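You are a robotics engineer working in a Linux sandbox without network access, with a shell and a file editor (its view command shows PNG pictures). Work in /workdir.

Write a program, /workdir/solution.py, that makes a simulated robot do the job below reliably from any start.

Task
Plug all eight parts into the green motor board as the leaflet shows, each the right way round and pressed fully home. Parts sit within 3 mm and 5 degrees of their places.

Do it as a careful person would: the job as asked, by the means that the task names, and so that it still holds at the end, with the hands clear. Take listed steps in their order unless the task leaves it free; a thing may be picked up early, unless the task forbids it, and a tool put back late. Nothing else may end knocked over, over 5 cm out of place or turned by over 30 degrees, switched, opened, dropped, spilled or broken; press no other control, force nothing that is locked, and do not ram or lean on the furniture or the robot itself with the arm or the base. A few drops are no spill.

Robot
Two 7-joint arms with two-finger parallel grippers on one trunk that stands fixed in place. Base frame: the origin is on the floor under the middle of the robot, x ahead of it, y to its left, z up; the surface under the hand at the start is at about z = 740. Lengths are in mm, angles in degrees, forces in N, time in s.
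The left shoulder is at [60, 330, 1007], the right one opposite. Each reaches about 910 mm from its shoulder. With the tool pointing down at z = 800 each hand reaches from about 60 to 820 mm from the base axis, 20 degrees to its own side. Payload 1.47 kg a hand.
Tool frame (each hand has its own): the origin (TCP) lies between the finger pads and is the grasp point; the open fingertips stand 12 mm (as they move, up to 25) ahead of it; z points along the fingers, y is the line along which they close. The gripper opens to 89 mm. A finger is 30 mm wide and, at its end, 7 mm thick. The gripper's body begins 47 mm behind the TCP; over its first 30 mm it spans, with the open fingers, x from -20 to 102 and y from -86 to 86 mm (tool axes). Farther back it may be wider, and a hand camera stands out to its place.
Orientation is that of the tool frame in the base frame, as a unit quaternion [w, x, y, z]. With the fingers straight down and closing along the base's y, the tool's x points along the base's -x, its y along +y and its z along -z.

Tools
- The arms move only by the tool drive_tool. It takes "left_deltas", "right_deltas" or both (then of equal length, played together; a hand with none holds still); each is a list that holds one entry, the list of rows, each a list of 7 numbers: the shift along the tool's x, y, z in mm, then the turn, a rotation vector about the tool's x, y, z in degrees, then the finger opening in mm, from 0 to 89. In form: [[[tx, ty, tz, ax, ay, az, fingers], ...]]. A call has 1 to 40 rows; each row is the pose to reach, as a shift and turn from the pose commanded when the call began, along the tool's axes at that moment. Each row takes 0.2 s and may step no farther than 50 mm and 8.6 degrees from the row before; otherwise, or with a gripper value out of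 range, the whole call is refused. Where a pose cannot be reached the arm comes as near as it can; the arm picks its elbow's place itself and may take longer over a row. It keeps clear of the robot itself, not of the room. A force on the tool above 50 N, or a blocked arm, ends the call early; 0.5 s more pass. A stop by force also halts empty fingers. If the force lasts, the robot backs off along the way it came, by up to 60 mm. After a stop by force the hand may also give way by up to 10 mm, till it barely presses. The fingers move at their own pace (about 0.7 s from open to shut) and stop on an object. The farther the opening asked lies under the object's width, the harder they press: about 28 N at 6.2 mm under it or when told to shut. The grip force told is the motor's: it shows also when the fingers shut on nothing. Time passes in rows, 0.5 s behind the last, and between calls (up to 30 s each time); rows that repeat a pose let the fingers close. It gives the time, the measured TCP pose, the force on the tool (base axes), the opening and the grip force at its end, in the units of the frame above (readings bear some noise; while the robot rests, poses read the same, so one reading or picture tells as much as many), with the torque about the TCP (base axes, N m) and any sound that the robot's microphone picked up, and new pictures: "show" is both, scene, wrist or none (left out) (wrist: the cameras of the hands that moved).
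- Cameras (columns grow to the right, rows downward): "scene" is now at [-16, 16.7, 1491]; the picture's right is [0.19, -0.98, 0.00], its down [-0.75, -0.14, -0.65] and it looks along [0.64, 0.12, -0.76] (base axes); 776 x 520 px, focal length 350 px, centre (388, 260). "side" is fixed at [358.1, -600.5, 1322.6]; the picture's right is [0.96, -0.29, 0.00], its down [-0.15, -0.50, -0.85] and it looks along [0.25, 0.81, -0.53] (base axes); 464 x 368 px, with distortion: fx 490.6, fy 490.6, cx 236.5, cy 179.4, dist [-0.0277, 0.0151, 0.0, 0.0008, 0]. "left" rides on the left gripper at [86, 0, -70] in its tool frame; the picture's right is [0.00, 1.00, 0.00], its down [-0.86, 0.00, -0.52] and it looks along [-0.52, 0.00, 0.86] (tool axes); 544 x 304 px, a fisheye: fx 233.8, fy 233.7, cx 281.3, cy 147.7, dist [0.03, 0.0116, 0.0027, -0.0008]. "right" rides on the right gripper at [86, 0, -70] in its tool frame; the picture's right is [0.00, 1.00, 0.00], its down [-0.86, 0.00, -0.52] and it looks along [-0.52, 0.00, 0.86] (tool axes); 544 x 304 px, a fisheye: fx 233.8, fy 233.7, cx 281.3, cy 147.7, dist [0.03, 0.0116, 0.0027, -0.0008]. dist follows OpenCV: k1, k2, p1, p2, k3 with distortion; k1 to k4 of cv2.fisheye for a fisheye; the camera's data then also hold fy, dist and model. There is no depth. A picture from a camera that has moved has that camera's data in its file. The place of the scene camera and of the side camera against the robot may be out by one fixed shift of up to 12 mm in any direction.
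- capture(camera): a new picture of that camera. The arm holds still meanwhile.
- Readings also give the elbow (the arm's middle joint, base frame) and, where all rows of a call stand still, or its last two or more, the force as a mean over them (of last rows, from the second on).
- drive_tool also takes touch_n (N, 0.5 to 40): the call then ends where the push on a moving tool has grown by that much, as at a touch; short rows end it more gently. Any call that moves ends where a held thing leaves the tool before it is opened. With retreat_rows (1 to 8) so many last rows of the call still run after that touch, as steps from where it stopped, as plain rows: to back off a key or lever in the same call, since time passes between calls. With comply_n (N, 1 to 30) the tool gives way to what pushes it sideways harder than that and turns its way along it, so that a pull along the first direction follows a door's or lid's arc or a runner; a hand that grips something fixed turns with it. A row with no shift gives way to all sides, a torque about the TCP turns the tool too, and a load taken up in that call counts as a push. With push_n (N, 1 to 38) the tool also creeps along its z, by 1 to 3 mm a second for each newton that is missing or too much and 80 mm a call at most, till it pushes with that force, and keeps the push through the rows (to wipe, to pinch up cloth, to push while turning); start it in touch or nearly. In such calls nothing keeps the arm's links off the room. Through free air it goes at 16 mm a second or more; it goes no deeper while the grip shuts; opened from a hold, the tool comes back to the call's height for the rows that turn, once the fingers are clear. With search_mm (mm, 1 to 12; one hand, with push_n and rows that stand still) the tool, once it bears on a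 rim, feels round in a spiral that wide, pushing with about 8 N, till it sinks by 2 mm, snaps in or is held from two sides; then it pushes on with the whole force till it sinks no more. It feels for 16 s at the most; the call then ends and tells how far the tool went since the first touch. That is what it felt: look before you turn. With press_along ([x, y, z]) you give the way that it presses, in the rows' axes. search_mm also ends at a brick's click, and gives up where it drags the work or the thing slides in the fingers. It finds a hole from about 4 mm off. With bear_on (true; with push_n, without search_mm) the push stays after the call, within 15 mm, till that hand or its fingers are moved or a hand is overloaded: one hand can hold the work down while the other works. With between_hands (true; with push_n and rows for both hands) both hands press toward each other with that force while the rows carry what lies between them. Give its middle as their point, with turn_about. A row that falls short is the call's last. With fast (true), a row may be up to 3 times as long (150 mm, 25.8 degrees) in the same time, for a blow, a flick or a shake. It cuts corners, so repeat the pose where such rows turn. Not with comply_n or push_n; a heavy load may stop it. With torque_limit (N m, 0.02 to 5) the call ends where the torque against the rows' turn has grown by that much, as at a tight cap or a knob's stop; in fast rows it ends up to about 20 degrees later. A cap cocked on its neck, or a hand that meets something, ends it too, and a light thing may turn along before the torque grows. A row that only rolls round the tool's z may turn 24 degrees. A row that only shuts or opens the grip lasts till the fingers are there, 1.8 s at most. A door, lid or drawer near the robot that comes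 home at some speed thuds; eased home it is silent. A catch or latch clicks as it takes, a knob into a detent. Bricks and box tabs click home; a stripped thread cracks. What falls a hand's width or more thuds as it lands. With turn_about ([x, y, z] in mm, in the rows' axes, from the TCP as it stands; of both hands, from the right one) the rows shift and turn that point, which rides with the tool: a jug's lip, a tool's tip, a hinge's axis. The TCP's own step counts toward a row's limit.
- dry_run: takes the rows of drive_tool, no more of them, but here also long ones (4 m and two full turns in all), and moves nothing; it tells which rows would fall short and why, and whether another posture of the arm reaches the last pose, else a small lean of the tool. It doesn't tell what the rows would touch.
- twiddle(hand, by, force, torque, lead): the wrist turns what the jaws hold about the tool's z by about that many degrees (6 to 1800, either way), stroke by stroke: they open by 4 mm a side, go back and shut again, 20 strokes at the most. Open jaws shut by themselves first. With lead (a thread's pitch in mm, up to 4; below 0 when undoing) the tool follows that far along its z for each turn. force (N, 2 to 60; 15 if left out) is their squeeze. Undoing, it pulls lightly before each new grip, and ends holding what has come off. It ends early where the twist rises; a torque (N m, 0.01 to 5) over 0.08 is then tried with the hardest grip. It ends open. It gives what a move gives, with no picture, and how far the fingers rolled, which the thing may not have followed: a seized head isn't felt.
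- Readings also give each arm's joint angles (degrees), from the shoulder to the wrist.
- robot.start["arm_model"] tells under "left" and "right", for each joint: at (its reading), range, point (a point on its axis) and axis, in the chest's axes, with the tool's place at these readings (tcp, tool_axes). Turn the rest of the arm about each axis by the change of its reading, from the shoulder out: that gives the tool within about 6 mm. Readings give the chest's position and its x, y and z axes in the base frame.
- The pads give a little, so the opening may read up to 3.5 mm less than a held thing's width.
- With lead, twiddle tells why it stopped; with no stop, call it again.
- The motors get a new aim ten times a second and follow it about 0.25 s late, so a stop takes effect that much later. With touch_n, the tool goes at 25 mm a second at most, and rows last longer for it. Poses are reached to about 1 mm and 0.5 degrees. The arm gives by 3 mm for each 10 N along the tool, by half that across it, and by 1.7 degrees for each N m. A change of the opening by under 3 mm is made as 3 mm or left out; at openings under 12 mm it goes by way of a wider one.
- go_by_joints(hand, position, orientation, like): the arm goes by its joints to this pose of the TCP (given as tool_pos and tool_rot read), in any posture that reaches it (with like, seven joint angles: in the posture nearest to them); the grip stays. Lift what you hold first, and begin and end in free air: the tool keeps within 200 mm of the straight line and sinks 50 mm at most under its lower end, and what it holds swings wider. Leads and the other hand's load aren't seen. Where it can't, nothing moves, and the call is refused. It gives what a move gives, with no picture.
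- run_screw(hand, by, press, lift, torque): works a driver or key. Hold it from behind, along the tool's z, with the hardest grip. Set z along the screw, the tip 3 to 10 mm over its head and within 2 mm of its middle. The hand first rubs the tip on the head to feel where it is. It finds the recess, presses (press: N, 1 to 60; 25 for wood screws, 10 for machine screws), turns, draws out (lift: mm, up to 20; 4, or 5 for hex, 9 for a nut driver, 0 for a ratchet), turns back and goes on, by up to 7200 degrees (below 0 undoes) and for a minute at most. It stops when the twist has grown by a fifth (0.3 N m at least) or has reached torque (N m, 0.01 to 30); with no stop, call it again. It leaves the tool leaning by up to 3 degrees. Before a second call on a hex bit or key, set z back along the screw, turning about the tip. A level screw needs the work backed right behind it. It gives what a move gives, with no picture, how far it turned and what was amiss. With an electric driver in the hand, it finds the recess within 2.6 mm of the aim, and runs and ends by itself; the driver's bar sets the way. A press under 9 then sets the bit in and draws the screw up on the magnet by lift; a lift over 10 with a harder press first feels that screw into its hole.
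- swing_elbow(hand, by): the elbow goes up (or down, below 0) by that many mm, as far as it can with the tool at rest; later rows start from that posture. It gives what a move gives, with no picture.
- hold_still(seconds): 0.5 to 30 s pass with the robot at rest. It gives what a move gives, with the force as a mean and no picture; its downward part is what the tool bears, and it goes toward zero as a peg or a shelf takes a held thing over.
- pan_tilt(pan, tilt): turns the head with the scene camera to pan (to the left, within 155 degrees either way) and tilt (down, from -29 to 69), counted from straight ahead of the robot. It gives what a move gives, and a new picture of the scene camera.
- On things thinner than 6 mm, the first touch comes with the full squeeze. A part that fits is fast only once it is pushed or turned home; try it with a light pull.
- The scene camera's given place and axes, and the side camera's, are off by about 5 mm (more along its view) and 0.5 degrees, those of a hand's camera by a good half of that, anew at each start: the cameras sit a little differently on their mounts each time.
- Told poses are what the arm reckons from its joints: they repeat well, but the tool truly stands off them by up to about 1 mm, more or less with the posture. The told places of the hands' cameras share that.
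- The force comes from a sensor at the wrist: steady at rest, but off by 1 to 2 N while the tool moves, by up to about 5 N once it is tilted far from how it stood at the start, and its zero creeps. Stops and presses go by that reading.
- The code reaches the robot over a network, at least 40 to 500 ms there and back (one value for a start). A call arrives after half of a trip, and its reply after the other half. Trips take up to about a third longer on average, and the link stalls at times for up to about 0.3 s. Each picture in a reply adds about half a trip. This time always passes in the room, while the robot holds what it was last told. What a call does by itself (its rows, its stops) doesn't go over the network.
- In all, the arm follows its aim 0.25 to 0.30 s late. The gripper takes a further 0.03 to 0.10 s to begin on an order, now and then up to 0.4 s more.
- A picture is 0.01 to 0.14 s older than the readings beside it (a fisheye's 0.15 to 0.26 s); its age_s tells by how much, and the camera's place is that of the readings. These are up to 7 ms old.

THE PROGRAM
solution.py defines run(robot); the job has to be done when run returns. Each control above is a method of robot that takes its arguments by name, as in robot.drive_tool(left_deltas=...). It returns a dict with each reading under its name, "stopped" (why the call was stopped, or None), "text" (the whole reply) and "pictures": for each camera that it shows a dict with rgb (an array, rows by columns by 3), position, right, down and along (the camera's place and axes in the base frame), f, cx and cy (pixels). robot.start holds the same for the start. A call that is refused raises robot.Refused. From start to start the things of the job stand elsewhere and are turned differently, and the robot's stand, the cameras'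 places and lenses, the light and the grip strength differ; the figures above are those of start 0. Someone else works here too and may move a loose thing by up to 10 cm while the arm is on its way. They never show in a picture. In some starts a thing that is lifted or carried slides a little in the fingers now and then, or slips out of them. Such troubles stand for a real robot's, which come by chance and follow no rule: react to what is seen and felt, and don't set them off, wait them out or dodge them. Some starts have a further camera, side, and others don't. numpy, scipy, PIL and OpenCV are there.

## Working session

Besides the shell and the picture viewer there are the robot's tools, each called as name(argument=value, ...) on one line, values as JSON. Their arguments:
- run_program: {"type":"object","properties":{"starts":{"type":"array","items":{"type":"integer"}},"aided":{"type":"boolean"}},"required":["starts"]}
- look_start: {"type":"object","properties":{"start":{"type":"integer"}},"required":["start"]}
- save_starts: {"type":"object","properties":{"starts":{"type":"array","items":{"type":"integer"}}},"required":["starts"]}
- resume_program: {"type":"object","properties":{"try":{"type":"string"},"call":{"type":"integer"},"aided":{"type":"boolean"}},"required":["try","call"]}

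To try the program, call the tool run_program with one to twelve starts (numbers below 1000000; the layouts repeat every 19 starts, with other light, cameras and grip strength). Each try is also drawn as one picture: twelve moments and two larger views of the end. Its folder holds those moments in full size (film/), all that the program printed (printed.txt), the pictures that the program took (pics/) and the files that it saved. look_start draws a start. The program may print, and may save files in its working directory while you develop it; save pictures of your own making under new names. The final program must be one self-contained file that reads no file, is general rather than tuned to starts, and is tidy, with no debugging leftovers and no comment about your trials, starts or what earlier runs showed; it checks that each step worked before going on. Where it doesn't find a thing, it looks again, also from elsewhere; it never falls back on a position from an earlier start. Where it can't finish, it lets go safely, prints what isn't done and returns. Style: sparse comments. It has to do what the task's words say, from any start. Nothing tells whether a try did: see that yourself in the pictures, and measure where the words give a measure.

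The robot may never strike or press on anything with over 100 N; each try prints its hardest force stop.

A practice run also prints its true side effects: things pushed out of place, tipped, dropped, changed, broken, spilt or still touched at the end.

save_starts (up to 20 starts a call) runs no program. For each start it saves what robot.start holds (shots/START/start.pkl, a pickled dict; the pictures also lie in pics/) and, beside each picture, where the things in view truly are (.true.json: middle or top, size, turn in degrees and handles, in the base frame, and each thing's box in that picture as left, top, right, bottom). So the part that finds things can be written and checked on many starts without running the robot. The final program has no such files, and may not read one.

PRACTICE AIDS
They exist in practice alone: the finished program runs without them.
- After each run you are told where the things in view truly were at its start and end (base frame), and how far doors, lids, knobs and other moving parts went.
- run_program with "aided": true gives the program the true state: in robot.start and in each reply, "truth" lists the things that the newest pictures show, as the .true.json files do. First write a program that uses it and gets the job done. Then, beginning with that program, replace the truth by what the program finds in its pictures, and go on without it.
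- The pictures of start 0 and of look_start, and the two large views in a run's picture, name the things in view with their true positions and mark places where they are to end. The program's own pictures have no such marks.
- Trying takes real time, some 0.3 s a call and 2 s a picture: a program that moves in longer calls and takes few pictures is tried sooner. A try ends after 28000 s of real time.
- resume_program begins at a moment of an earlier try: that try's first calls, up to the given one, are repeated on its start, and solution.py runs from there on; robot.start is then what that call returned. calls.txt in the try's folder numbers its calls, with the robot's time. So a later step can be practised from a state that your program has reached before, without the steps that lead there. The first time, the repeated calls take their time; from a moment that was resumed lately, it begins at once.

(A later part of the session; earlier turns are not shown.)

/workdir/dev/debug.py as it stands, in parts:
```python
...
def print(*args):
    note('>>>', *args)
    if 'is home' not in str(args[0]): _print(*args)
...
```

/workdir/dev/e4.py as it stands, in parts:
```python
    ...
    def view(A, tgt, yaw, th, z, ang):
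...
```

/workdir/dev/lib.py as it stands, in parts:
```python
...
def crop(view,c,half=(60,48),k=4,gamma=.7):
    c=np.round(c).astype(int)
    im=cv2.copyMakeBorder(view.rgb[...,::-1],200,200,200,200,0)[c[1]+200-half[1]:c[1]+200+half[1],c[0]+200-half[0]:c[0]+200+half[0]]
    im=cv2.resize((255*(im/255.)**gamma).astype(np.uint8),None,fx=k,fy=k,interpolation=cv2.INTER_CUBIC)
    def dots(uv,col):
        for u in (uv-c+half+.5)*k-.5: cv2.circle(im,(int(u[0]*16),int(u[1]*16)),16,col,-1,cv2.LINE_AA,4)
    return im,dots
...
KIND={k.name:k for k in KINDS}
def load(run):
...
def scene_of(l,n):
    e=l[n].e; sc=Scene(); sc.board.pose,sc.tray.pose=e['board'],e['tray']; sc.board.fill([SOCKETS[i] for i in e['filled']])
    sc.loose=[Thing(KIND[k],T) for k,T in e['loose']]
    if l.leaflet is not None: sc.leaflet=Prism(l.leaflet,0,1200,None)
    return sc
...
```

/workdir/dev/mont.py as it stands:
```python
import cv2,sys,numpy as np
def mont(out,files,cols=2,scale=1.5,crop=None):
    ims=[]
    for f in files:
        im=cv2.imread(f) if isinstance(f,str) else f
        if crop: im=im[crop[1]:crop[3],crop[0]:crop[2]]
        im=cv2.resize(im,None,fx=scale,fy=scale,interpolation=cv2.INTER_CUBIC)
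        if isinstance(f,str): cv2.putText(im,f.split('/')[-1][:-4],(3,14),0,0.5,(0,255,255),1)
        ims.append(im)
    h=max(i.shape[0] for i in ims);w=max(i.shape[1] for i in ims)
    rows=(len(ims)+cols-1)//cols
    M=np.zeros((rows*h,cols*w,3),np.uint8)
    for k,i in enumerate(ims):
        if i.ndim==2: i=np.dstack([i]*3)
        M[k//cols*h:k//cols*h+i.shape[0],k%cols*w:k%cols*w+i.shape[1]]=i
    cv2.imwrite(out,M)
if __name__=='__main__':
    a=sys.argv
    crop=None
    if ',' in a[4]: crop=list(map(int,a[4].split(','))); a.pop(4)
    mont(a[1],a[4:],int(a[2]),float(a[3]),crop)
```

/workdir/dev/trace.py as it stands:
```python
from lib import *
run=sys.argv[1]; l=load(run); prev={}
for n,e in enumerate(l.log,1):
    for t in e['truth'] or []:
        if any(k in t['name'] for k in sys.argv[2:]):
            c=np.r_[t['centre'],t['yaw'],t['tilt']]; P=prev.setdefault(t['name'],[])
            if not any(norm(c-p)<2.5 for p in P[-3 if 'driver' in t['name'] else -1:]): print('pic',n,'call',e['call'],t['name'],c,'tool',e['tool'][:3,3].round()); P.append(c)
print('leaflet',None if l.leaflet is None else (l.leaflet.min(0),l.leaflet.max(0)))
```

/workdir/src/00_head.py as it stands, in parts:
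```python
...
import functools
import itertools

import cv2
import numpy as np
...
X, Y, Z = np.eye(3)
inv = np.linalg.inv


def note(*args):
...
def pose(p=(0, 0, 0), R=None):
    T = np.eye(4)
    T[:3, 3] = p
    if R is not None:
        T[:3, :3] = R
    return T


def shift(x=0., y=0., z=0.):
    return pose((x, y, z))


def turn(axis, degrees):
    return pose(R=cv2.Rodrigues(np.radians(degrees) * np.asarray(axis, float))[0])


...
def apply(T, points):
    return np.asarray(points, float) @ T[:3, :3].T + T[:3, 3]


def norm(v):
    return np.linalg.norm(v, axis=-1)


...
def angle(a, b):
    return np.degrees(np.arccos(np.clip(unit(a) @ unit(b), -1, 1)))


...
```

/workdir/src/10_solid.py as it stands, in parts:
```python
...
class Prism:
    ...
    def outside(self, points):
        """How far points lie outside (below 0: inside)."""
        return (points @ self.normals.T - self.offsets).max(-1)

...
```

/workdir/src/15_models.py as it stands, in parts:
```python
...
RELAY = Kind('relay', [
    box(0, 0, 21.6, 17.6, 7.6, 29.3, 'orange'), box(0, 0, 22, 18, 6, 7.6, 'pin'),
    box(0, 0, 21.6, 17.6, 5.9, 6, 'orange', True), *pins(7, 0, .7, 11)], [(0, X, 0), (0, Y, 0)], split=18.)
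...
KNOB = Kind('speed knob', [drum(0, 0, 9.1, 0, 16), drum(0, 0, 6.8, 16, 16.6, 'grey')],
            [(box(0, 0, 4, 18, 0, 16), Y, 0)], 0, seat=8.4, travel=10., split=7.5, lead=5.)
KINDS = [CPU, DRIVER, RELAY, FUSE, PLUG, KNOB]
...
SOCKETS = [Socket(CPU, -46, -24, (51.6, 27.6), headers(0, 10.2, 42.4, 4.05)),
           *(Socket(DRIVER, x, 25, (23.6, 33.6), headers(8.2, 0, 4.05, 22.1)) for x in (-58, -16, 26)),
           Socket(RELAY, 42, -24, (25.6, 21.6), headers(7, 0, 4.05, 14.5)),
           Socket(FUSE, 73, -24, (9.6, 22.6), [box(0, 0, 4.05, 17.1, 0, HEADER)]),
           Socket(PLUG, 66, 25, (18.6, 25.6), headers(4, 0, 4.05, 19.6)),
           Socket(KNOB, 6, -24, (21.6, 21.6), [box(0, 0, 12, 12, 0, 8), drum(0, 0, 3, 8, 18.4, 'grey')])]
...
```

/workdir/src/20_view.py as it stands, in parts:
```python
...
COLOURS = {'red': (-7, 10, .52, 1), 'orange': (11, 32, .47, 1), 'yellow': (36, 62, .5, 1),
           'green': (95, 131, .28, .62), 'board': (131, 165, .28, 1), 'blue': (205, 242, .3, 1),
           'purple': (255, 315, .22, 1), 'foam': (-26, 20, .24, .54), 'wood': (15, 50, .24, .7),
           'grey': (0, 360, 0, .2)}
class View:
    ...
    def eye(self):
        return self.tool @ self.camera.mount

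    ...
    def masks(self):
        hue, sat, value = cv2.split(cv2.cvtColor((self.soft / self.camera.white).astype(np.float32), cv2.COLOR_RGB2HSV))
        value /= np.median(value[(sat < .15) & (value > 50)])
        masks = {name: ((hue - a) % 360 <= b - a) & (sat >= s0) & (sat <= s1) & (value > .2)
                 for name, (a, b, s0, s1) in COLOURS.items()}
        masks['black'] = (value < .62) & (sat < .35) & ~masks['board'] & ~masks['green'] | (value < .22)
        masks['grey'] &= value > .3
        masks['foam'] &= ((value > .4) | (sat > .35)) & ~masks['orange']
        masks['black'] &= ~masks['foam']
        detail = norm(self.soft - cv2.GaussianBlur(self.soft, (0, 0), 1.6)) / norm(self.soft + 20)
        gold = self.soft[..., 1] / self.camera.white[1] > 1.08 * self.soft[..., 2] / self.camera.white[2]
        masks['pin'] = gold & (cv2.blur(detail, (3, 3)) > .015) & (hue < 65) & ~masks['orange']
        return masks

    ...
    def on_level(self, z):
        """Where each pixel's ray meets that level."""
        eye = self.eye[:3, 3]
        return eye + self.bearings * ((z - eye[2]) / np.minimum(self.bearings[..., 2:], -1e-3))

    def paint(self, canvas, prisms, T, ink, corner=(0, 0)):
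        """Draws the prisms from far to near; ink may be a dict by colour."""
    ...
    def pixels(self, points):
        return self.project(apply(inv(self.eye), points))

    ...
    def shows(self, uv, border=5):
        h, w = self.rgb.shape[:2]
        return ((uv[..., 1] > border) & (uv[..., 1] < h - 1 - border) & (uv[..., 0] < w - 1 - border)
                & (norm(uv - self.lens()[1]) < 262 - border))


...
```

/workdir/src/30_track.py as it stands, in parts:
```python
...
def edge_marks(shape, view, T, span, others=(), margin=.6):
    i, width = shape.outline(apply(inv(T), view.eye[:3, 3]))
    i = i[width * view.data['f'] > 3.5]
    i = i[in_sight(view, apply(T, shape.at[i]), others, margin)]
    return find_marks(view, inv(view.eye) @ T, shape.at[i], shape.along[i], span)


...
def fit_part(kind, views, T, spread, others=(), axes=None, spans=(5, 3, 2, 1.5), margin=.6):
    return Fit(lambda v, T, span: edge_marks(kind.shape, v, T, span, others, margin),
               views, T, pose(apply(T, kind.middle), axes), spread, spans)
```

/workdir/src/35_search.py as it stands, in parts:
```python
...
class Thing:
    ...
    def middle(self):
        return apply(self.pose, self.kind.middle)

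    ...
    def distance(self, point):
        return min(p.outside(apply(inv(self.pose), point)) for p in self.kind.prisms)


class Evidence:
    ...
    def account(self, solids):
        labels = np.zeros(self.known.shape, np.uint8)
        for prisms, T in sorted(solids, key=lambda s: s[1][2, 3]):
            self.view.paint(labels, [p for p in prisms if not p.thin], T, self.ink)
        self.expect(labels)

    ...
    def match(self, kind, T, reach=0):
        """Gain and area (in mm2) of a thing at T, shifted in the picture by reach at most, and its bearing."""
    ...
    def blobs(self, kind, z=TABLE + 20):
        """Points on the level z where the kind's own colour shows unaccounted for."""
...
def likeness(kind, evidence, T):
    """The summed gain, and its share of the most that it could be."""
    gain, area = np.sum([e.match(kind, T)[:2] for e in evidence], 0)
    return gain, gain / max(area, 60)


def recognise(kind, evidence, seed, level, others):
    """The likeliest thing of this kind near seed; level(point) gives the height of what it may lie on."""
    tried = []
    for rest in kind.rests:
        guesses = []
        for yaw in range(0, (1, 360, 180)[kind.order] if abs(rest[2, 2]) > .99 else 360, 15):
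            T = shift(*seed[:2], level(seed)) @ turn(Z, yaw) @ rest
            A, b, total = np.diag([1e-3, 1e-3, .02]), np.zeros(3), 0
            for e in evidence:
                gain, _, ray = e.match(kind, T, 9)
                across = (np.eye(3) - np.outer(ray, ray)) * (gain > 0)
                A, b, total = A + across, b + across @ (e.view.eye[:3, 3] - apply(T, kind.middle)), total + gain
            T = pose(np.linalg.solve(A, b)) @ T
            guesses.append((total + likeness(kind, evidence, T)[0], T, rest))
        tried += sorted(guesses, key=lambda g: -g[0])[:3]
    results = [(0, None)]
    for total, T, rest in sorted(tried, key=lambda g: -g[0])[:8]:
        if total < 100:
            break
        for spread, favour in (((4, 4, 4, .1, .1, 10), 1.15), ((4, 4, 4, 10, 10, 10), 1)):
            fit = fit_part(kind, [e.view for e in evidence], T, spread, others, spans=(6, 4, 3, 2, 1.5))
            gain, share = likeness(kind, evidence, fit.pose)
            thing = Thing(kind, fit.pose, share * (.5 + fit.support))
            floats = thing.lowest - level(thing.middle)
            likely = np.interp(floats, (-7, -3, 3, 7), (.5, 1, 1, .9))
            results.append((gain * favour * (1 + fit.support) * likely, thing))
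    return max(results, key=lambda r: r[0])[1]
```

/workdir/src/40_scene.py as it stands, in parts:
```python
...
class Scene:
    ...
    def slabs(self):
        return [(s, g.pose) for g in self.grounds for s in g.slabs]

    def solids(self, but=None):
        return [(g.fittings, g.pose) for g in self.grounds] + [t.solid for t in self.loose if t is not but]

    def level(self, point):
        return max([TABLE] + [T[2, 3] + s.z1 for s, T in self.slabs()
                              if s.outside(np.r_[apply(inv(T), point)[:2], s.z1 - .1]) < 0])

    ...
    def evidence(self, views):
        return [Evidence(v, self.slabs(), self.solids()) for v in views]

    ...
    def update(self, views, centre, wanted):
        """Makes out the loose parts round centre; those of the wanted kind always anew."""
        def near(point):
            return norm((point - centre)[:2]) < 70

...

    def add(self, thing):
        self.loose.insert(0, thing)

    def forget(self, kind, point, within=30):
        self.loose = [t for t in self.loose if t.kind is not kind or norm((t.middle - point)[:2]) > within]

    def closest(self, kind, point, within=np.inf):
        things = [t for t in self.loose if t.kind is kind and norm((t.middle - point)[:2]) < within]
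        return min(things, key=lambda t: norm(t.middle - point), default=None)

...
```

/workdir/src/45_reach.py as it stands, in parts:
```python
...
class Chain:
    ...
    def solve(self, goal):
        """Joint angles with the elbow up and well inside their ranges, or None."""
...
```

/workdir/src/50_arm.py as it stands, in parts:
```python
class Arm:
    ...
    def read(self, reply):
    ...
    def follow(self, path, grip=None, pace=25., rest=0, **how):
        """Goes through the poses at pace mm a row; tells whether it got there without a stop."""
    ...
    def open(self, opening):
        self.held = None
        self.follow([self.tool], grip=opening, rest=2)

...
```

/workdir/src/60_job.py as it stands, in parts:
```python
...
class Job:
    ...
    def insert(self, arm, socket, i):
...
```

View /workdir/v/a.png

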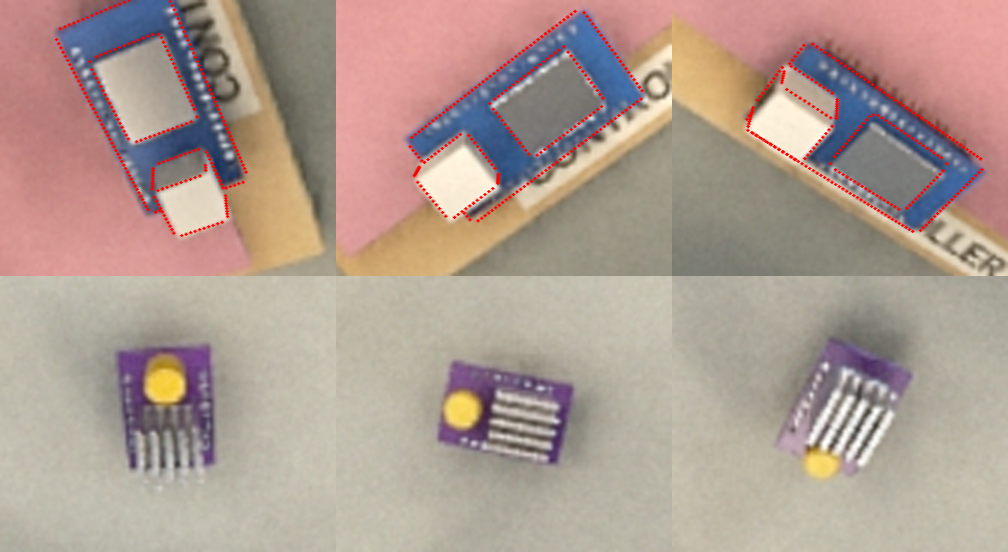

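```bash
cd /workdir && cat > dev/t4.py <<'E'
from lib import *
ims=[]
for run,ns,name,pt,yaw in (('020_start2',(24,25,26),'motor driver',(422,-80,751),-60),('020_start4',(25,26,27),'motor driver',(420.7,-119.6,751),None)):
    l=load(run); vs=[l[n] for n in ns]; sc=scene_of(l,ns[-1]); kind=KIND[name]; pt=np.array(pt,float)
    t=[t for t in vs[0].truth if t['name']==name and norm(t['centre']-pt)<30][0]
    sc.forget(kind,pt); ev=sc.evidence(vs)
    T=shift(*t['centre'][:2],740)@turn(Z,t['yaw']); f=fit_part(kind,vs,T,(4,4,4,.1,.1,10)); T=f.pose; print(f.moved,f.support,[np.round(e.match(kind,T)[:2]) for e in ev])
    row=[]
    for v in vs:
        im,dots=crop(v,v.pixels(pt),(36,36),3); row.append(im)
        keep=v.rgb; m=np.zeros_like(keep)
        for c,col in (('black',(0,0,120)),('grey',(150,150,150)),('purple',(160,0,200)),('yellow',(255,255,0)),('foam',(255,150,150)),('blue',(0,0,255))): m[v.masks[c]]=col
        v.rgb=m; row.append(crop(v,v.pixels(pt),(36,36),3)[0]); v.rgb=keep
    ims.append(np.hstack(row))
cv2.imwrite('v/a.png',np.vstack(ims))
E
python3 dev/t4.py
```

```text
[-0.07  0.19 -0.03 -0.02 -0.08  0.34] 0.7473867595818815 [array([205., 381.]), array([216., 386.]), array([-25., 300.])]
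[ 0.2   0.29 -0.28  0.26 -0.    0.52] 0.6070826306913997 [array([124., 378.]), array([  9., 371.]), array([-77., 358.])]
```

View /workdir/v/a.png

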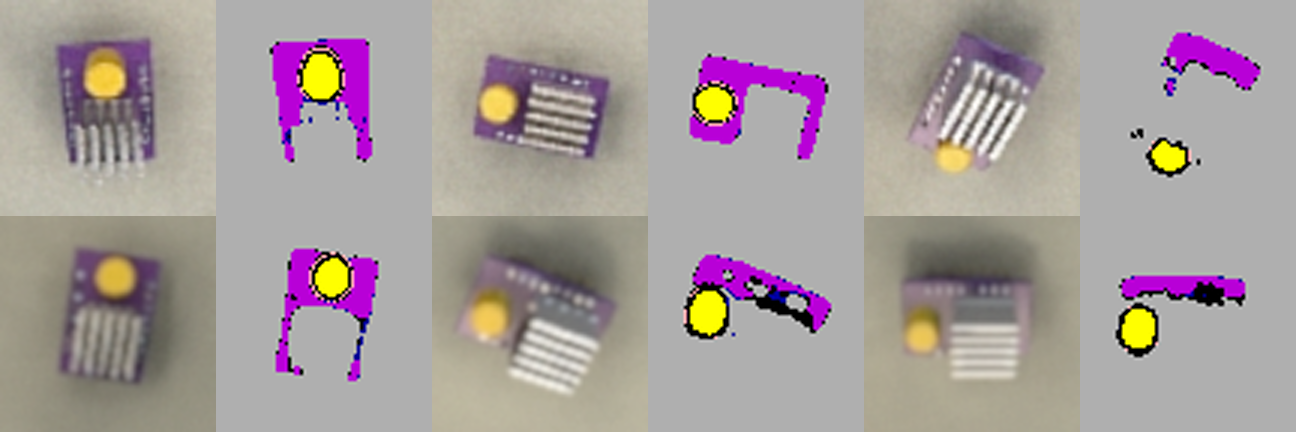

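```bash
cd /workdir && cat > dev/t4.py <<'E'
from lib import *
def hsv(v):
    h,s,val=cv2.split(cv2.cvtColor((v.soft/v.camera.white).astype(np.float32),cv2.COLOR_RGB2HSV)); return h,s,val
for run in ('020_start1','020_start2','020_start3','020_start4','016_start8','016_start17','013_start0'):
    l=load(run); acc=collections.defaultdict(list)
    for n in range(7,min(l.n,100),2):
        v=l[n]
        if v.e['board'] is None or v.e['tray'] is None or v.e['held']: continue
        sc=scene_of(l,n); h,s,val=hsv(v)
        lab=np.zeros(h.shape,np.uint8); ink={c:i for i,c in enumerate(v.masks,1)}
        p=v.on_level(740); tab=v.clear&(norm((p-v.eye[:3,3])[...,:2])<250)&(p[...,0]>330)&(p[...,0]<720)&(np.abs(p[...,1]-100)<250)
        for sl,T in sc.slabs(): tab&=sl.outside(np.dstack([apply(inv(T),p)[...,:2],0*h+sl.z1-1]))>25
        acc['table'].append(np.c_[h[tab],s[tab]][::5])
        things=[t.solid for t in sc.loose]+[(SOCKETS[i].part,sc.board.pose) for i in v.e['filled']]
        for pr,T in things: 
            if v.shows(v.pixels(apply(T,pr[0].corners[0]))): v.paint(lab,[q for q in pr if not q.thin],T,ink)
        for c in ('purple','blue','green','orange','red'):
            m=cv2.erode(np.uint8((lab==ink[c])&v.clear),np.ones((4,4)))>0
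            acc[c].append(np.c_[h[m],s[m]])
    print(run)
    for c,a in acc.items():
        a=np.concatenate(a)
        if c=='table': print('  table sat',np.percentile(a[:,1],(50,90,99)),'purplish>.07',((a[:,0]>250)&(a[:,0]<332)&(a[:,1]>.07)).mean().round(4),'bluish>.12',((a[:,0]>200)&(a[:,0]<245)&(a[:,1]>.12)).mean().round(4),'greenish>.15',((a[:,0]>90)&(a[:,0]<165)&(a[:,1]>.15)).mean().round(4))
        elif len(a): print('  ',c,'hue',np.percentile((a[:,0]+(c=='red')*180)%360,(5,15,50,85,95)).round(),'sat',np.percentile(a[:,1],(5,15,30,50,85)))
E
python3 dev/t4.py
```

```text
020_start1
  table sat [0.01 0.03 0.05] purplish>.07 0.0 bluish>.12 0.0 greenish>.15 0.0
   purple hue [259. 265. 269. 274. 284.] sat [0.23 0.33 0.4  0.49 0.62]
   blue hue [221. 222. 224. 228. 230.] sat [0.34 0.42 0.49 0.57 0.71]
   green hue [ 66. 103. 125. 127. 128.] sat [0.34 0.42 0.46 0.48 0.55]
   orange hue [15. 17. 19. 22. 23.] sat [0.02 0.74 0.77 0.8  0.86]
   red hue [179. 180. 181. 182. 182.] sat [0.61 0.65 0.68 0.72 0.79]
020_start2
  table sat [0.03 0.06 0.11] purplish>.07 0.006 bluish>.12 0.0014 greenish>.15 0.0
   purple hue [265. 271. 279. 290. 305.] sat [0.19 0.24 0.29 0.36 0.52]
   blue hue [221. 221. 223. 227. 232.] sat [0.3  0.41 0.49 0.59 0.74]
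   green hue [ 80. 108. 122. 128. 139.] sat [0.18 0.29 0.38 0.43 0.49]
   orange hue [16. 17. 20. 24. 26.] sat [0.62 0.7  0.75 0.8  0.86]
   red hue [174. 180. 182. 183. 184.] sat [0.5  0.65 0.68 0.69 0.74]
020_start3
  table sat [0.03 0.06 0.12] purplish>.07 0.0041 bluish>.12 0.0055 greenish>.15 0.0
   purple hue [262. 267. 274. 280. 288.] sat [0.25 0.33 0.4  0.48 0.62]
   blue hue [220. 221. 223. 225. 227.] sat [0.38 0.48 0.58 0.68 0.76]
   green hue [ 89. 106. 119. 122. 129.] sat [0.12 0.29 0.4  0.43 0.48]
   orange hue [16. 17. 20. 23. 27.] sat [0.65 0.69 0.78 0.82 0.86]
   red hue [179. 181. 182. 183. 183.] sat [0.65 0.69 0.71 0.73 0.81]
020_start4
  table sat [0.02 0.05 0.07] purplish>.07 0.0044 bluish>.12 0.0003 greenish>.15 0.0
   purple hue [258. 266. 275. 286. 299.] sat [0.18 0.21 0.25 0.3  0.47]
   blue hue [220. 221. 223. 225. 228.] sat [0.35 0.44 0.52 0.61 0.75]
   green hue [ 86. 103. 122. 127. 133.] sat [0.25 0.34 0.41 0.46 0.51]
   orange hue [15. 16. 20. 22. 23.] sat [0.72 0.76 0.8  0.84 0.88]
   red hue [179. 181. 183. 183. 183.] sat [0.57 0.67 0.71 0.74 0.76]
016_start8
  table sat [0.02 0.04 0.06] purplish>.07 0.0 bluish>.12 0.0005 greenish>.15 0.0001
   purple hue [263. 267. 271. 277. 288.] sat [0.23 0.3  0.37 0.44 0.61]
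   blue hue [220. 221. 222. 227. 233.] sat [0.3  0.42 0.56 0.69 0.77]
   green hue [ 56.  95. 124. 127. 129.] sat [0.26 0.39 0.43 0.45 0.53]
   orange hue [15. 17. 20. 22. 25.] sat [0.69 0.74 0.78 0.81 0.86]
   red hue [179. 181. 182. 182. 183.] sat [0.61 0.64 0.66 0.69 0.8 ]
016_start17
  table sat [0.01 0.03 0.05] purplish>.07 0.0 bluish>.12 0.0001 greenish>.15 0.0026
   purple hue [261. 266. 270. 276. 286.] sat [0.24 0.31 0.39 0.49 0.64]
   blue hue [221. 221. 223. 227. 229.] sat [0.35 0.44 0.53 0.66 0.77]
   green hue [ 98. 113. 125. 131. 156.] sat [0.12 0.28 0.38 0.42 0.48]
   orange hue [16. 19. 21. 22. 23.] sat [0.71 0.77 0.82 0.85 0.88]
   red hue [180. 181. 182. 183. 184.] sat [0.6  0.66 0.69 0.72 0.78]
013_start0
  table sat [0.01 0.03 0.16] purplish>.07 0.0031 bluish>.12 0.0051 greenish>.15 0.0
   purple hue [261. 267. 272. 281. 297.] sat [0.2  0.27 0.33 0.4  0.58]
   blue hue [220. 222. 224. 227. 233.] sat [0.34 0.42 0.51 0.61 0.74]
   green hue [ 62. 105. 121. 129. 345.] sat [0.24 0.33 0.4  0.45 0.51]
   orange hue [15. 18. 21. 23. 23.] sat [0.74 0.79 0.82 0.85 0.9 ]
   red hue [179. 182. 183. 183. 183.] sat [0.6  0.65 0.69 0.72 0.77]
```

```bash
cd /workdir && python3 - <<'E'
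p='src/20_view.py'; s=open(p).read()
s=s.replace("'blue': (205, 242, .3, 1),\n           'purple': (255, 315, .22, 1)","'blue': (205, 242, .22, 1),\n           'purple': (250, 328, .1, 1)")
s=s.replace("""        masks['grey'] &= value > .3
""","""        masks['grey'] &= (value > .3) & ~masks['purple']
""")
s=s.replace("        masks['black'] &= ~masks['foam']\n","        masks['black'] &= ~masks['foam'] & ~(masks['purple'] & (sat > .2))\n")
open(p,'w').write(s)
p='src/35_search.py'; s=open(p).read()
old=s[s.index("def recognise("):]
new='''def recognise(kind, evidence, seed, level, others):
    """The likeliest thing of this kind near seed; level(point) gives the height of what it may lie on."""
    def refined(T, tilt):
        fit = fit_part(kind, [e.view for e in evidence], T, (4, 4, 4, tilt, tilt, 10), others, spans=(6, 4, 3, 2, 1.5))
        gain, share = likeness(kind, evidence, fit.pose)
        thing = Thing(kind, fit.pose, share * (.5 + fit.support))
        likely = np.interp(thing.lowest - level(thing.middle), (-7, -3, 3, 7), (.5, 1, 1, .9))
        even = np.ptp([level(p) for p in apply(fit.pose, kind.prisms[0].corners[::1 + 4 * (kind is KNOB)])]) < 1
        return gain * (1 + fit.support) * likely * (1.15 if tilt < 1 and even else 1), thing

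    tried = []
    for rest in kind.rests:
        guesses = []
        for yaw in range(0, (1, 360, 180)[kind.order] if abs(rest[2, 2]) > .99 else 360, 15):
            T = shift(*seed[:2], level(seed)) @ turn(Z, yaw) @ rest
            A, b, total = np.diag([1e-3, 1e-3, .02]), np.zeros(3), 0
            for e in evidence:
                gain, _, ray = e.match(kind, T, 9)
                across = (np.eye(3) - np.outer(ray, ray)) * (gain > 0)
                A, b, total = A + across, b + across @ (e.view.eye[:3, 3] - apply(T, kind.middle)), total + gain
            T = pose(np.linalg.solve(A, b)) @ T
            guesses.append((total + likeness(kind, evidence, T)[0], T))
        tried += sorted(guesses, key=first, reverse=True)[:3]
    results = [refined(T, tilt) for total, T in sorted(tried, key=first, reverse=True)[:8] if total > 100
               for tilt in (.1, 10)]
    if results and len(evidence) > 1:
        best = max(results, key=first)[1]
        results += [refined(best.pose @ pose(kind.middle) @ turn(axis, 9) @ pose(-kind.middle), 10)
                    for axis in (X, Y, Z, -X, -Y, -Z)]
    return max(results, key=first, default=(0, None))[1]
'''
s=s.replace(old,new); open(p,'w').write(s)
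p='src/00_head.py'; s=open(p).read()
s=s.replace("import itertools\n","import itertools\nimport operator\n").replace("inv = np.linalg.inv\n","inv = np.linalg.inv\nfirst = operator.itemgetter(0)\n")
open(p,'w').write(s)
E
cat > dev/reg.py <<'E'
from lib import *
import re,time
def box_centre(k):
    c=np.concatenate([p.corners for p in k.prisms]); return (c.min(0)+c.max(0))/2
bad=0;tot=0;trs=collections.defaultdict(list)
for run in sys.argv[1:]:
    l=load(run); done=[]
    for line in open(f'runs/{run}/notes.txt'):
        m=re.match(r'\s*(\d+)\s+(\d+) examine (\w+) ([a-z ]+?) (None|\()',line)
        if not m: continue
        n=int(m[2]); vs=[l[k] for k in (n-2,n-1,n) if not l[k].far and l[k].side==m[3]]
        A=np.zeros((3,3)); b=np.zeros(3)
        for v in vs:
            P=np.eye(3)-np.outer(v.eye[:3,2],v.eye[:3,2]); A+=P; b+=P@v.eye[:3,3]
        pt=np.linalg.solve(A,b); sc=scene_of(l,n); sc.loose=[t for t in sc.loose if norm((t.middle-pt)[:2])>70]
        for g in sc.grounds:
            if norm(g.pose[:3,3]-pt)<170: g.follow(vs)
        t0=time.time(); sc.update(vs,pt,KIND[m[4]]); dt=time.time()-t0
        found=[t for t in sc.loose if norm((t.middle-pt)[:2])<70]; out=[]
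        for t in vs[-1].truth:
            if t['name'] in KIND and norm((t['centre']-pt)[:2])<55:
                k=KIND[t['name']]
                if any(norm(apply(sc.board.pose@s.pose,box_centre(k))-t['centre'])<4 for s in sc.board.filled): continue
                f=[x for x in found if x.kind is k and norm(apply(x.pose,box_centre(k))-t['centre'])<12]; tot+=1
                if not f: out.append(f"MISS {k.name} {t['centre']} tilt {t['tilt']}"); bad+=1; continue
                f=f[0]; found.remove(f); d=apply(f.pose,box_centre(k))-t['centre']; dt_=angle(f.pose[:3,2],Z)-t['tilt']; trs[k.name].append(f.trust)
                if norm(d[:2])>2.2 or abs(d[2])>3.2 or abs(dt_)>3.5: out.append(f"OFF {k.name} {d.round(1)} tilt {t['tilt']} {dt_:+.0f} trust {f.trust:.2f} r{norm((t['centre']-pt)[:2]):.0f}"); bad+=1
        for f in found:
            if not any(t['name']==f.kind.name and norm(t['centre']-f.middle)<14 for v in vs for t in v.truth): out.append(f'FALSE {f.kind.name} {f.middle.round()} {f.trust:.2f}'); bad+=1
        if out: print(run,n,m[3],m[4],round(dt,1),out,flush=True)
print('bad',bad,'of',tot,{k:np.percentile(v,(0,10,50)).round(2).tolist() for k,v in trs.items()})
E
export OMP_NUM_THREADS=1 OPENBLAS_NUM_THREADS=1; (python3 dev/reg.py 020_start1 020_start2 020_start3 020_start4 > v/r1.txt 2>&1 &  python3 dev/reg.py 016_start8 016_start17 016_start14 013_start0 > v/r2.txt 2>&1; wait); cat v/r1.txt v/r2.txt
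```

```text
020_start1 57 left relay 3.5 ['OFF relay [-2.7  2.5 -2.9] tilt 180 -89 trust 0.92 r2']
bad 1 of 79 {'processor module': [0.57, 0.74, 0.92], 'fuse': [0.72, 0.78, 0.93], 'terminal plug': [0.74, 0.75, 0.88], 'motor driver': [0.47, 0.6, 0.68], 'relay': [0.92, 1.12, 1.2], 'speed knob': [0.5, 0.58, 0.69]}
016_start8 118 left terminal plug 3.0 ['OFF terminal plug [ 4.1  3.  -2. ] tilt 74 -45 trust 0.35 r11']
016_start14 15 right processor module 8.2 ['OFF processor module [2.5 0.4 2.7] tilt 0 +0 trust 0.89 r6']
016_start14 41 left processor module 10.3 ['FALSE speed knob [467.  62. 744.] 0.26']
016_start14 44 right processor module 8.6 ['OFF processor module [2.8 0.4 3. ] tilt 0 +0 trust 0.87 r5']
016_start14 65 left processor module 5.7 ['OFF processor module [-0.4 -0.4 -0.5] tilt 5 -4 trust 1.04 r15']
016_start14 68 right processor module 10.1 ['OFF processor module [ 2.1 -0.2  2.4] tilt 5 -4 trust 0.87 r6']
016_start14 74 left processor module 8.0 ['MISS processor module [422.0, -75.0, 750.0] tilt 0', 'FALSE speed knob [464. -35. 748.] 0.32', 'FALSE speed knob [443. -28. 747.] 0.27', 'FALSE processor module [426. -67. 733.] 0.42']
016_start14 77 right processor module 7.0 ['OFF processor module [2.4 0.2 2.8] tilt 0 +0 trust 0.89 r10']
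016_start14 90 right motor driver 9.8 ['OFF motor driver [ 2.4 -1.1  3.1] tilt 0 +0 trust 0.58 r54', 'OFF motor driver [ 2.5 -1.2  3. ] tilt 0 +0 trust 0.60 r2', 'OFF terminal plug [2.6 0.3 3.1] tilt 0 +0 trust 0.70 r55']
016_start14 160 right fuse 5.3 ['OFF fuse [2.2 0.9 3.7] tilt 86 +2 trust 0.85 r3']
016_start14 176 right terminal plug 3.4 ['OFF terminal plug [ 2.6 -0.4  3.1] tilt 0 +0 trust 0.91 r3']
016_start14 187 right speed knob 1.4 ['OFF speed knob [ 2.3 -1.2  3.4] tilt 0 +0 trust 0.61 r3']
013_start0 15 left processor module 5.5 ['MISS processor module [416.0, -44.0, 750.0] tilt 0', 'FALSE processor module [403. -57. 752.] 0.29']
bad 19 of 91 {'processor module': [0.84, 0.87, 0.89], 'relay': [0.95, 1.12, 1.17], 'motor driver': [0.57, 0.58, 0.63], 'fuse': [0.74, 0.79, 0.85], 'terminal plug': [0.34, 0.34, 0.81], 'speed knob': [0.57, 0.6, 0.65]}
```

```bash
cd /workdir && grep -E ' (15) examine' runs/013_start0/notes.txt;  grep -E ' (74) examine' runs/016_start14/notes.txt; cat > dev/show.py <<'E'
from lib import *
ims=[]
for a in sys.argv[1:]:
    run,n,name=a.split(','); n=int(n); kind=[k for k in KINDS if name in k.name][0]
    l=load(run); vs=[l[k] for k in (n-2,n-1,n) if not l[k].far and l[k].side==l[n].side]; sc=scene_of(l,n)
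    A=np.zeros((3,3)); b=np.zeros(3)
    for v in vs:
        P=np.eye(3)-np.outer(v.eye[:3,2],v.eye[:3,2]); A+=P; b+=P@v.eye[:3,3]
    pt=np.linalg.solve(A,b)
    t=min([t for v in vs for t in v.truth if t['name']==kind.name],key=lambda t:norm(t['centre']-pt)); print(t,pt)
    sc.loose=[t for t in sc.loose if norm((t.middle-pt)[:2])>70]
    print('seeds',[b.round() for e in sc.evidence(vs) for b in e.blobs(kind) if norm(b-pt)<70])
    sc.update(vs,pt,kind); th=sc.closest(kind,np.array(t['centre'])); print(th and (th.middle,th.trust,angle(th.pose[:3,2],Z)))
    row=[]
    for v in (vs*2)[:3]:
        c=v.pixels(np.array(t['centre'])); im,dots=crop(v,c,(50,50),2); row.append(im)
        if th: dots(v.pixels(apply(th.pose,edge_marks(kind.shape,v,th.pose,1.5)[0])),(0,0,255))
        keep=v.rgb; m=np.zeros_like(keep)
        for k,col in (('black',(0,0,90)),('grey',(150,150,150)),('purple',(160,0,200)),('yellow',(255,255,0)),('foam',(255,150,150)),('blue',(0,80,255)),('orange',(255,120,0)),('red',(255,0,0)),('green',(0,255,0)),('board',(0,110,0)),('pin',(255,255,200))): m[v.masks[k]]=col
        v.rgb=m; row.append(crop(v,c,(50,50),2)[0]); v.rgb=keep
    ims.append(np.hstack(row))
cv2.imwrite('v/a.png',np.vstack(ims))
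E
python3 dev/show.py 013_start0,15,proc 016_start14,74,proc 020_start1,57,relay 016_start8,118,plug
```

```text
 50  15 examine left processor module ([419.6 -40.7 751.6] 0.08 0.73)
296  74 examine left processor module ([426.  -66.7 732.5] 58.66 0.34)
{'name': 'processor module', 'centre': [416.0, -44.0, 750.0], 'size': [49.0, 24.0, 21.0], 'yaw': -135.0, 'tilt': 0, 'foot_top_z': [740.0, 761.0]} [420.66 -39.16 760.21]
seeds [array([406., -55., 760.]), array([417., -47., 760.]), array([420., -45., 760.])]
(array([403.29, -56.81, 751.92]), np.float64(0.29321548024756044), np.float64(0.10266892717653858))
{'name': 'processor module', 'centre': [422.0, -75.0, 750.0], 'size': [49.0, 24.0, 21.0], 'yaw': 45.0, 'tilt': 0, 'foot_top_z': [740.0, 761.0]} [418.08 -80.56 755.61]
seeds [array([432., -70., 760.]), array([422., -78., 760.]), array([411., -86., 760.])]
(array([426.14, -66.6 , 733.41]), np.float64(0.4191312084472726), np.float64(58.12672136878692))
{'name': 'relay', 'centre': [608.0, 67.0, 755.0], 'size': [22.0, 18.0, 30.0], 'yaw': 148.0, 'tilt': 180, 'foot_top_z': [740.0, 770.0]} [606.45  67.15 763.71]
seeds [array([606.,  65., 760.]), array([608.,  67., 760.]), array([611.,  69., 760.])]
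(array([607.64,  68.04, 752.1 ]), np.float64(0.9194764289961317), np.float64(90.53991890547401))
{'name': 'terminal plug', 'centre': [489.0, -14.0, 752.0], 'size': [15.0, 22.0, 21.0], 'yaw': 0.0, 'tilt': 74, 'foot_top_z': [738.0, 766.0]} [498.57 -18.73 760.41]
seeds [array([499., -10., 760.]), array([498., -16., 760.]), array([495., -17., 760.])]
(array([491.72, -11.09, 752.38]), np.float64(0.3521082943444617), np.float64(28.720391932174223))
```

View /workdir/v/a.png

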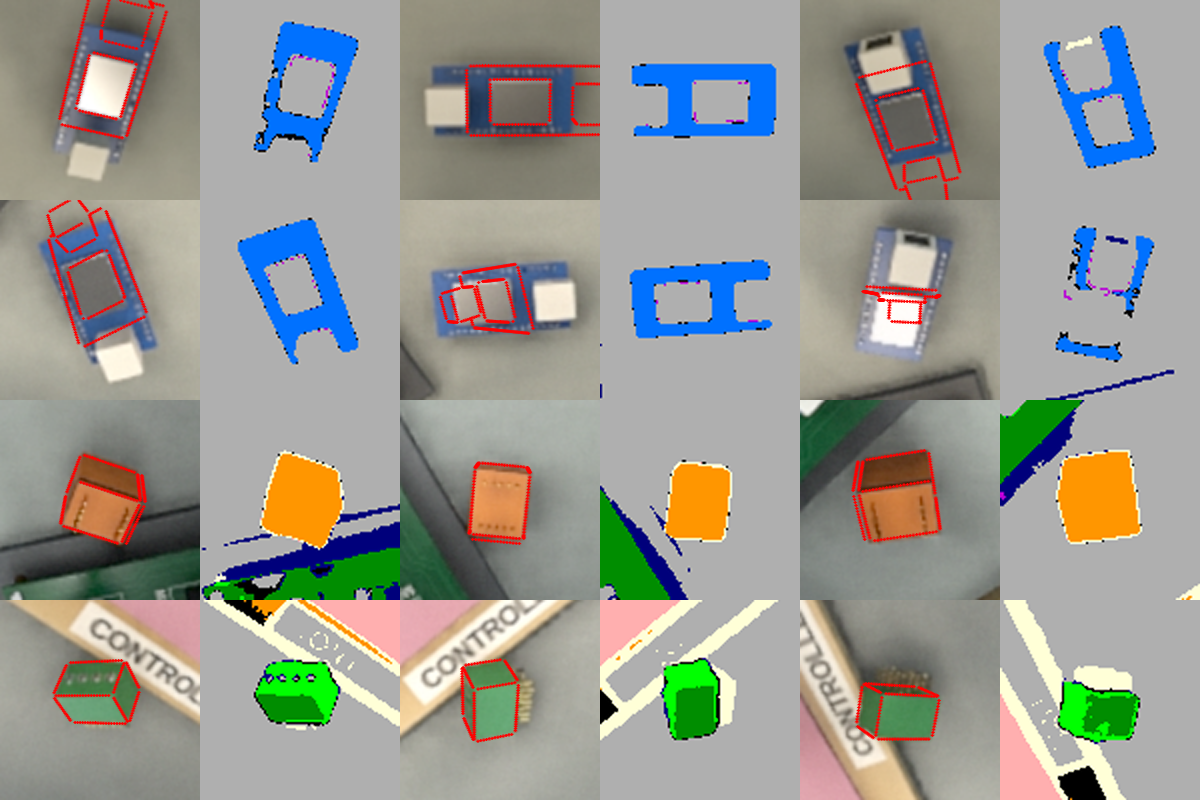

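```bash
cd /workdir && python3 - <<'E'
p='src/35_search.py'; s=open(p).read()
s=s.replace("gain, _, ray = e.match(kind, T, 9)","gain, _, ray = e.match(kind, T, max(9, kind.radius / 2))")
s=s.replace("""        tried += sorted(guesses, key=first, reverse=True)[:3]
""","""        peaks = [g for i, g in enumerate(guesses) if g[0] >= max(guesses[i - 1][0], guesses[(i + 1) % len(guesses)][0])]
        tried += sorted(peaks, key=first, reverse=True)[:3]
""")
s=s.replace("""        results += [refined(best.pose @ pose(kind.middle) @ turn(axis, 9) @ pose(-kind.middle), 10)
                    for axis in (X, Y, Z, -X, -Y, -Z)]
""","""        results += [refined(best.pose @ pose(kind.middle) @ turn(axis, degrees) @ pose(-kind.middle), tilt)
                    for axis in (X, Y, Z) for degrees in (-90, -9, 9, 90, 180)
                    for tilt in (10, .1)[:1 + (abs(degrees) > 45)]]
""")
open(p,'w').write(s)
p='src/40_scene.py'; s=open(p).read()
old=s[s.index("            tried = []\n            for seed in"):s.index("    def add(self, thing):")]
new='''            seeds = np.reshape([b for e in evidence for b in e.blobs(kind) if near(b)], (-1, 3))
            while len(seeds):
                group = norm(seeds - seeds[0]) < max(14, kind.radius)
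                seed, seeds = seeds[group].mean(0), seeds[~group]
                if all(t.distance(seed) > 2 for t in self.loose):
                    thing = recognise(kind, evidence, seed, self.level, self.solids())
                    if thing and thing.trust > .3 and all(t.distance(thing.middle) > 1 for t in self.loose):
                        self.loose.append(thing)
                        for e in evidence:
                            e.account([thing.solid])

'''
s=s.replace(old,new).replace('''    def add(self, thing):
        self.loose.insert(0, thing)

''','')
open(p,'w').write(s)
E
grep -n "\.add(" src/*.py; sed -i 's/abs(d\[2\])>3.2/abs(d[2])>3.9/; s/norm(d\[:2\])>2.2/norm(d[:2])>(3.3 if "start14" in run else 2.2)/' dev/reg.py
export OMP_NUM_THREADS=1 OPENBLAS_NUM_THREADS=1; (python3 dev/reg.py 020_start1 020_start2 020_start3 020_start4 > v/r1.txt 2>&1 &  python3 dev/reg.py 016_start8 016_start17 016_start14 013_start0 > v/r2.txt 2>&1; wait); cat v/r1.txt v/r2.txt
```

```text
020_start1 57 left relay 4.4 ['OFF relay [-2.7  2.5 -2.8] tilt 180 -89 trust 0.93 r2']
bad 1 of 79 {'processor module': [0.57, 0.74, 0.92], 'fuse': [0.72, 0.78, 0.93], 'terminal plug': [0.74, 0.75, 0.88], 'motor driver': [0.47, 0.59, 0.68], 'relay': [0.93, 1.11, 1.2], 'speed knob': [0.51, 0.59, 0.7]}
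016_start14 65 left processor module 7.2 ['OFF processor module [-0.4 -0.4 -0.5] tilt 5 -4 trust 1.04 r15']
016_start14 68 right processor module 9.4 ['OFF processor module [ 2.1 -0.2  2.4] tilt 5 -4 trust 0.86 r6']
016_start14 74 left processor module 8.6 ['FALSE speed knob [443. -28. 746.] 0.32']
bad 3 of 91 {'processor module': [0.8, 0.84, 0.89], 'relay': [0.96, 1.12, 1.17], 'motor driver': [0.51, 0.57, 0.62], 'fuse': [0.74, 0.79, 0.84], 'terminal plug': [0.34, 0.34, 0.81], 'speed knob': [0.6, 0.61, 0.66]}
```

```bash
cd /workdir && cat > dev/t4.py <<'E'
from lib import *
l=load('020_start1'); n=57; vs=[l[k] for k in (n-2,n-1,n)]; sc=scene_of(l,n); kind=RELAY; pt=np.array([608,67,755.])
sc.forget(kind,pt); ev=sc.evidence(vs)
th=recognise(kind,ev,pt,sc.level,sc.solids())
ims=[]
for name,T in (('found',th.pose),*[('true%d'%y,shift(608,67,769.3)@turn(Z,y)@turn(X,180)) for y in (148,32,-32)]):
    f=fit_part(kind,vs,T,(4,4,4,.1,.1,10),sc.solids(),spans=(6,4,3,2,1.5)); print(name,f.moved,f.support,f.count,likeness(kind,ev,f.pose),Thing(kind,f.pose).lowest)
    row=[]
    for v in vs:
        im,dots=crop(v,v.pixels(pt),(36,36),4); row.append(im); dots(v.pixels(apply(f.pose,edge_marks(kind.shape,v,f.pose,1.5)[0])),(255,0,0))
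    ims.append(np.hstack(row))
cv2.imwrite('v/a.png',np.vstack(ims[:2]))
E
python3 dev/t4.py
```

```text
found [-0.01  0.    0.03  0.09 -0.11  0.17] 0.692144373673036 326 (np.float64(1618.58071300022), np.float64(0.7823496388318176)) 741.2015240646863
true148 [ 0.29  0.48 -0.48 -0.27 -0.   -0.1 ] 0.8055555555555556 319 (np.float64(1469.8012715037885), np.float64(0.9314458050124036)) 739.458904526968
true32 [ 0.34  0.99  1.14 -0.02  0.09 12.65] 0.411214953271028 176 (np.float64(1120.338351134109), np.float64(0.7321306016341929)) 741.1177066732279
true-32 [ 0.29  0.48 -0.48 -0.27 -0.   -0.1 ] 0.8055555555555556 319 (np.float64(1469.8012715040327), np.float64(0.9314458050124039)) 739.4589045269532
```

View /workdir/v/a.png

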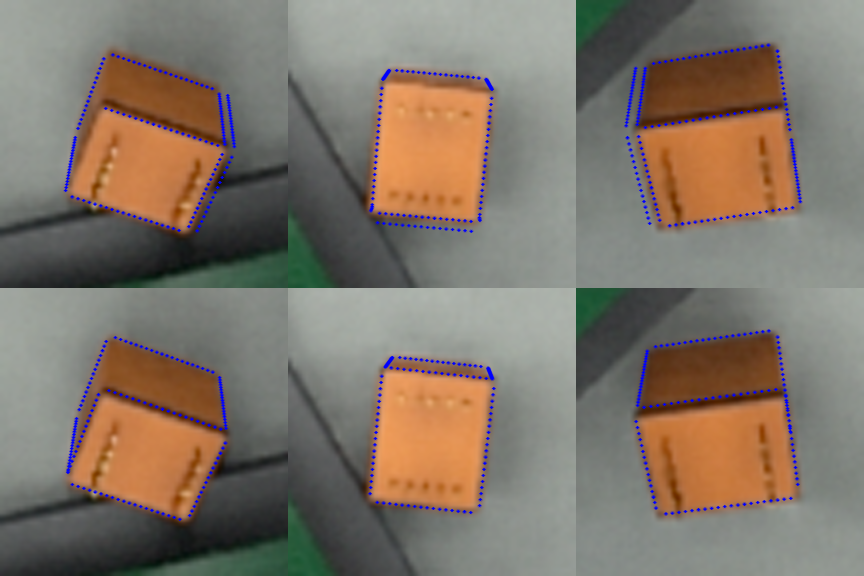

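```bash
cd /workdir && python3 - <<'E'
p='src/20_view.py'; s=open(p).read()
s=s.replace("""        masks['pin'] = gold & (cv2.blur(detail, (3, 3)) > .015) & (hue < 65) & ~masks['orange']
""","""        halo = cv2.dilate(np.uint8(masks['orange']), np.ones((3, 3))) > 0
        masks['pin'] = gold & (cv2.blur(detail, (3, 3)) > .015) & (hue < 65) & ~halo
""")
open(p,'w').write(s)
p='src/35_search.py'; s=open(p).read()
s=s.replace("return gain * (1 + fit.support) * likely * (1.15 if tilt < 1 and even else 1), thing","return gain * (.5 + fit.support) * likely * (1.2 if tilt < 1 and even else 1), thing")
open(p,'w').write(s)
E
export OMP_NUM_THREADS=1 OPENBLAS_NUM_THREADS=1; (python3 dev/reg.py 020_start1 020_start2 020_start3 020_start4 > v/r1.txt 2>&1 &  python3 dev/reg.py 016_start8 016_start17 016_start14 013_start0 > v/r2.txt 2>&1; wait); cat v/r1.txt v/r2.txt; for r in 020_start1 020_start2 020_start3 020_start4 016_start8 016_start17 016_start14 013_start0; do python3 dev/trace.py $r leaflet | tr '\n' ' ' | cut -c1-250; echo; done
```

```text
020_start1 57 left relay 4.7 ['OFF relay [-2.7  2.5 -2.8] tilt 180 -89 trust 0.91 r2']
bad 1 of 79 {'processor module': [0.57, 0.74, 0.92], 'fuse': [0.72, 0.78, 0.93], 'terminal plug': [0.74, 0.75, 0.86], 'motor driver': [0.47, 0.59, 0.68], 'relay': [0.91, 1.11, 1.19], 'speed knob': [0.51, 0.59, 0.7]}
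016_start14 65 left processor module 7.1 ['OFF processor module [-0.4 -0.4 -0.5] tilt 5 -4 trust 1.04 r15']
016_start14 68 right processor module 9.6 ['OFF processor module [ 2.1 -0.2  2.4] tilt 5 -4 trust 0.86 r6']
016_start14 74 left processor module 9.6 ['FALSE speed knob [444. -28. 746.] 0.33']
bad 3 of 91 {'processor module': [0.8, 0.84, 0.89], 'relay': [0.95, 1.11, 1.15], 'motor driver': [0.51, 0.57, 0.62], 'fuse': [0.74, 0.79, 0.84], 'terminal plug': [0.34, 0.34, 0.77], 'speed knob': [0.6, 0.61, 0.66]}
pic 5 call 16 controller leaflet [854. 123. 873. -90.   0.] tool [540. 192. 954.] pic 90 call 355 controller leaflet [904. 102. 873. -90.   0.] tool [561. -69. 954.] leaflet (array([ 769.76, -150.3 ]), array([968.31, 180.97])) 

pic 1 call 3 controller leaflet [826. 255. 873. -94.   0.] tool [390. 200. 806.] leaflet (array([730.83, -83.  ]), array([999.7 , 301.99])) 

pic 5 call 16 controller leaflet [917. 141. 873. -95.   0.] tool [541. 190. 952.] leaflet (array([818.19, -73.19]), array([924.44, 209.02])) 

pic 5 call 16 controller leaflet [869. 143. 873. -91.   0.] tool [540. 191. 953.] leaflet (array([783.85, -76.04]), array([988.49, 207.5 ])) 

pic 5 call 16 controller leaflet [848. 224. 873. -86.   0.] tool [539. 191. 954.] leaflet (array([772.09, -41.77]), array([1041.55,  270.07])) 

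pic 5 call 16 controller leaflet [872. 172. 873. -88.   0.] tool [540. 190. 956.] leaflet (array([ 791.63, -133.75]), array([1058.78,  231.41])) 

pic 5 call 16 controller leaflet [854.  55. 873. -94.   0.] tool [539. 189. 954.] leaflet (array([ 758.25, -349.32]), array([986.57, 142.42])) 

pic 5 call 16 controller leaflet [883. 220. 873. -90.   0.] tool [540. 191. 954.] leaflet (array([795.03,  12.07]), array([883.6 , 293.86])) 
```

```bash
cd /workdir && ls shots/10/pics shots/18/pics; python3 dev/t4.py; python3 - <<'E'
import cv2,numpy as np,glob
f=[x for s in (10,18,5,11,0,3) for x in glob.glob(f'/workdir/shots/{s}/pics/*side.png')][:2]; print(f)
cv2.imwrite('/workdir/v/a.png',np.hstack([cv2.resize(cv2.imread(x),None,fx=1.3,fy=1.3) for x in f]))
E
```

```text
shots/10/pics:
000_left.json
000_left.png
000_left.true.json
000_right.json
000_right.png
000_right.true.json
000_scene.json
000_scene.png
000_scene.true.json
000_side.json
000_side.png
000_side.true.json

shots/18/pics:
000_left.json
000_left.png
000_left.true.json
000_right.json
000_right.png
000_right.true.json
000_scene.json
000_scene.png
000_scene.true.json
000_side.json
000_side.png
000_side.true.json
found [-0.02  0.    0.02 -0.16 -0.02 -0.05] 0.8137254901960784 332 (np.float64(1460.2951576970695), np.float64(0.9207247577805255)) 739.395291695489
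true148 [ 0.29  0.48 -0.48 -0.27 -0.   -0.1 ] 0.8055555555555556 319 (np.float64(1453.3771793568021), np.float64(0.9210374919784955)) 739.458904526968
true32 [ 0.34  0.99  1.14 -0.02  0.09 12.65] 0.411214953271028 176 (np.float64(1103.902473150163), np.float64(0.7213899095704145)) 741.1177066732279
true-32 [ 0.29  0.48 -0.48 -0.27 -0.   -0.1 ] 0.8055555555555556 319 (np.float64(1453.3771793570436), np.float64(0.9210374919784957)) 739.4589045269532
['/workdir/shots/10/pics/000_side.png', '/workdir/shots/18/pics/000_side.png']
```

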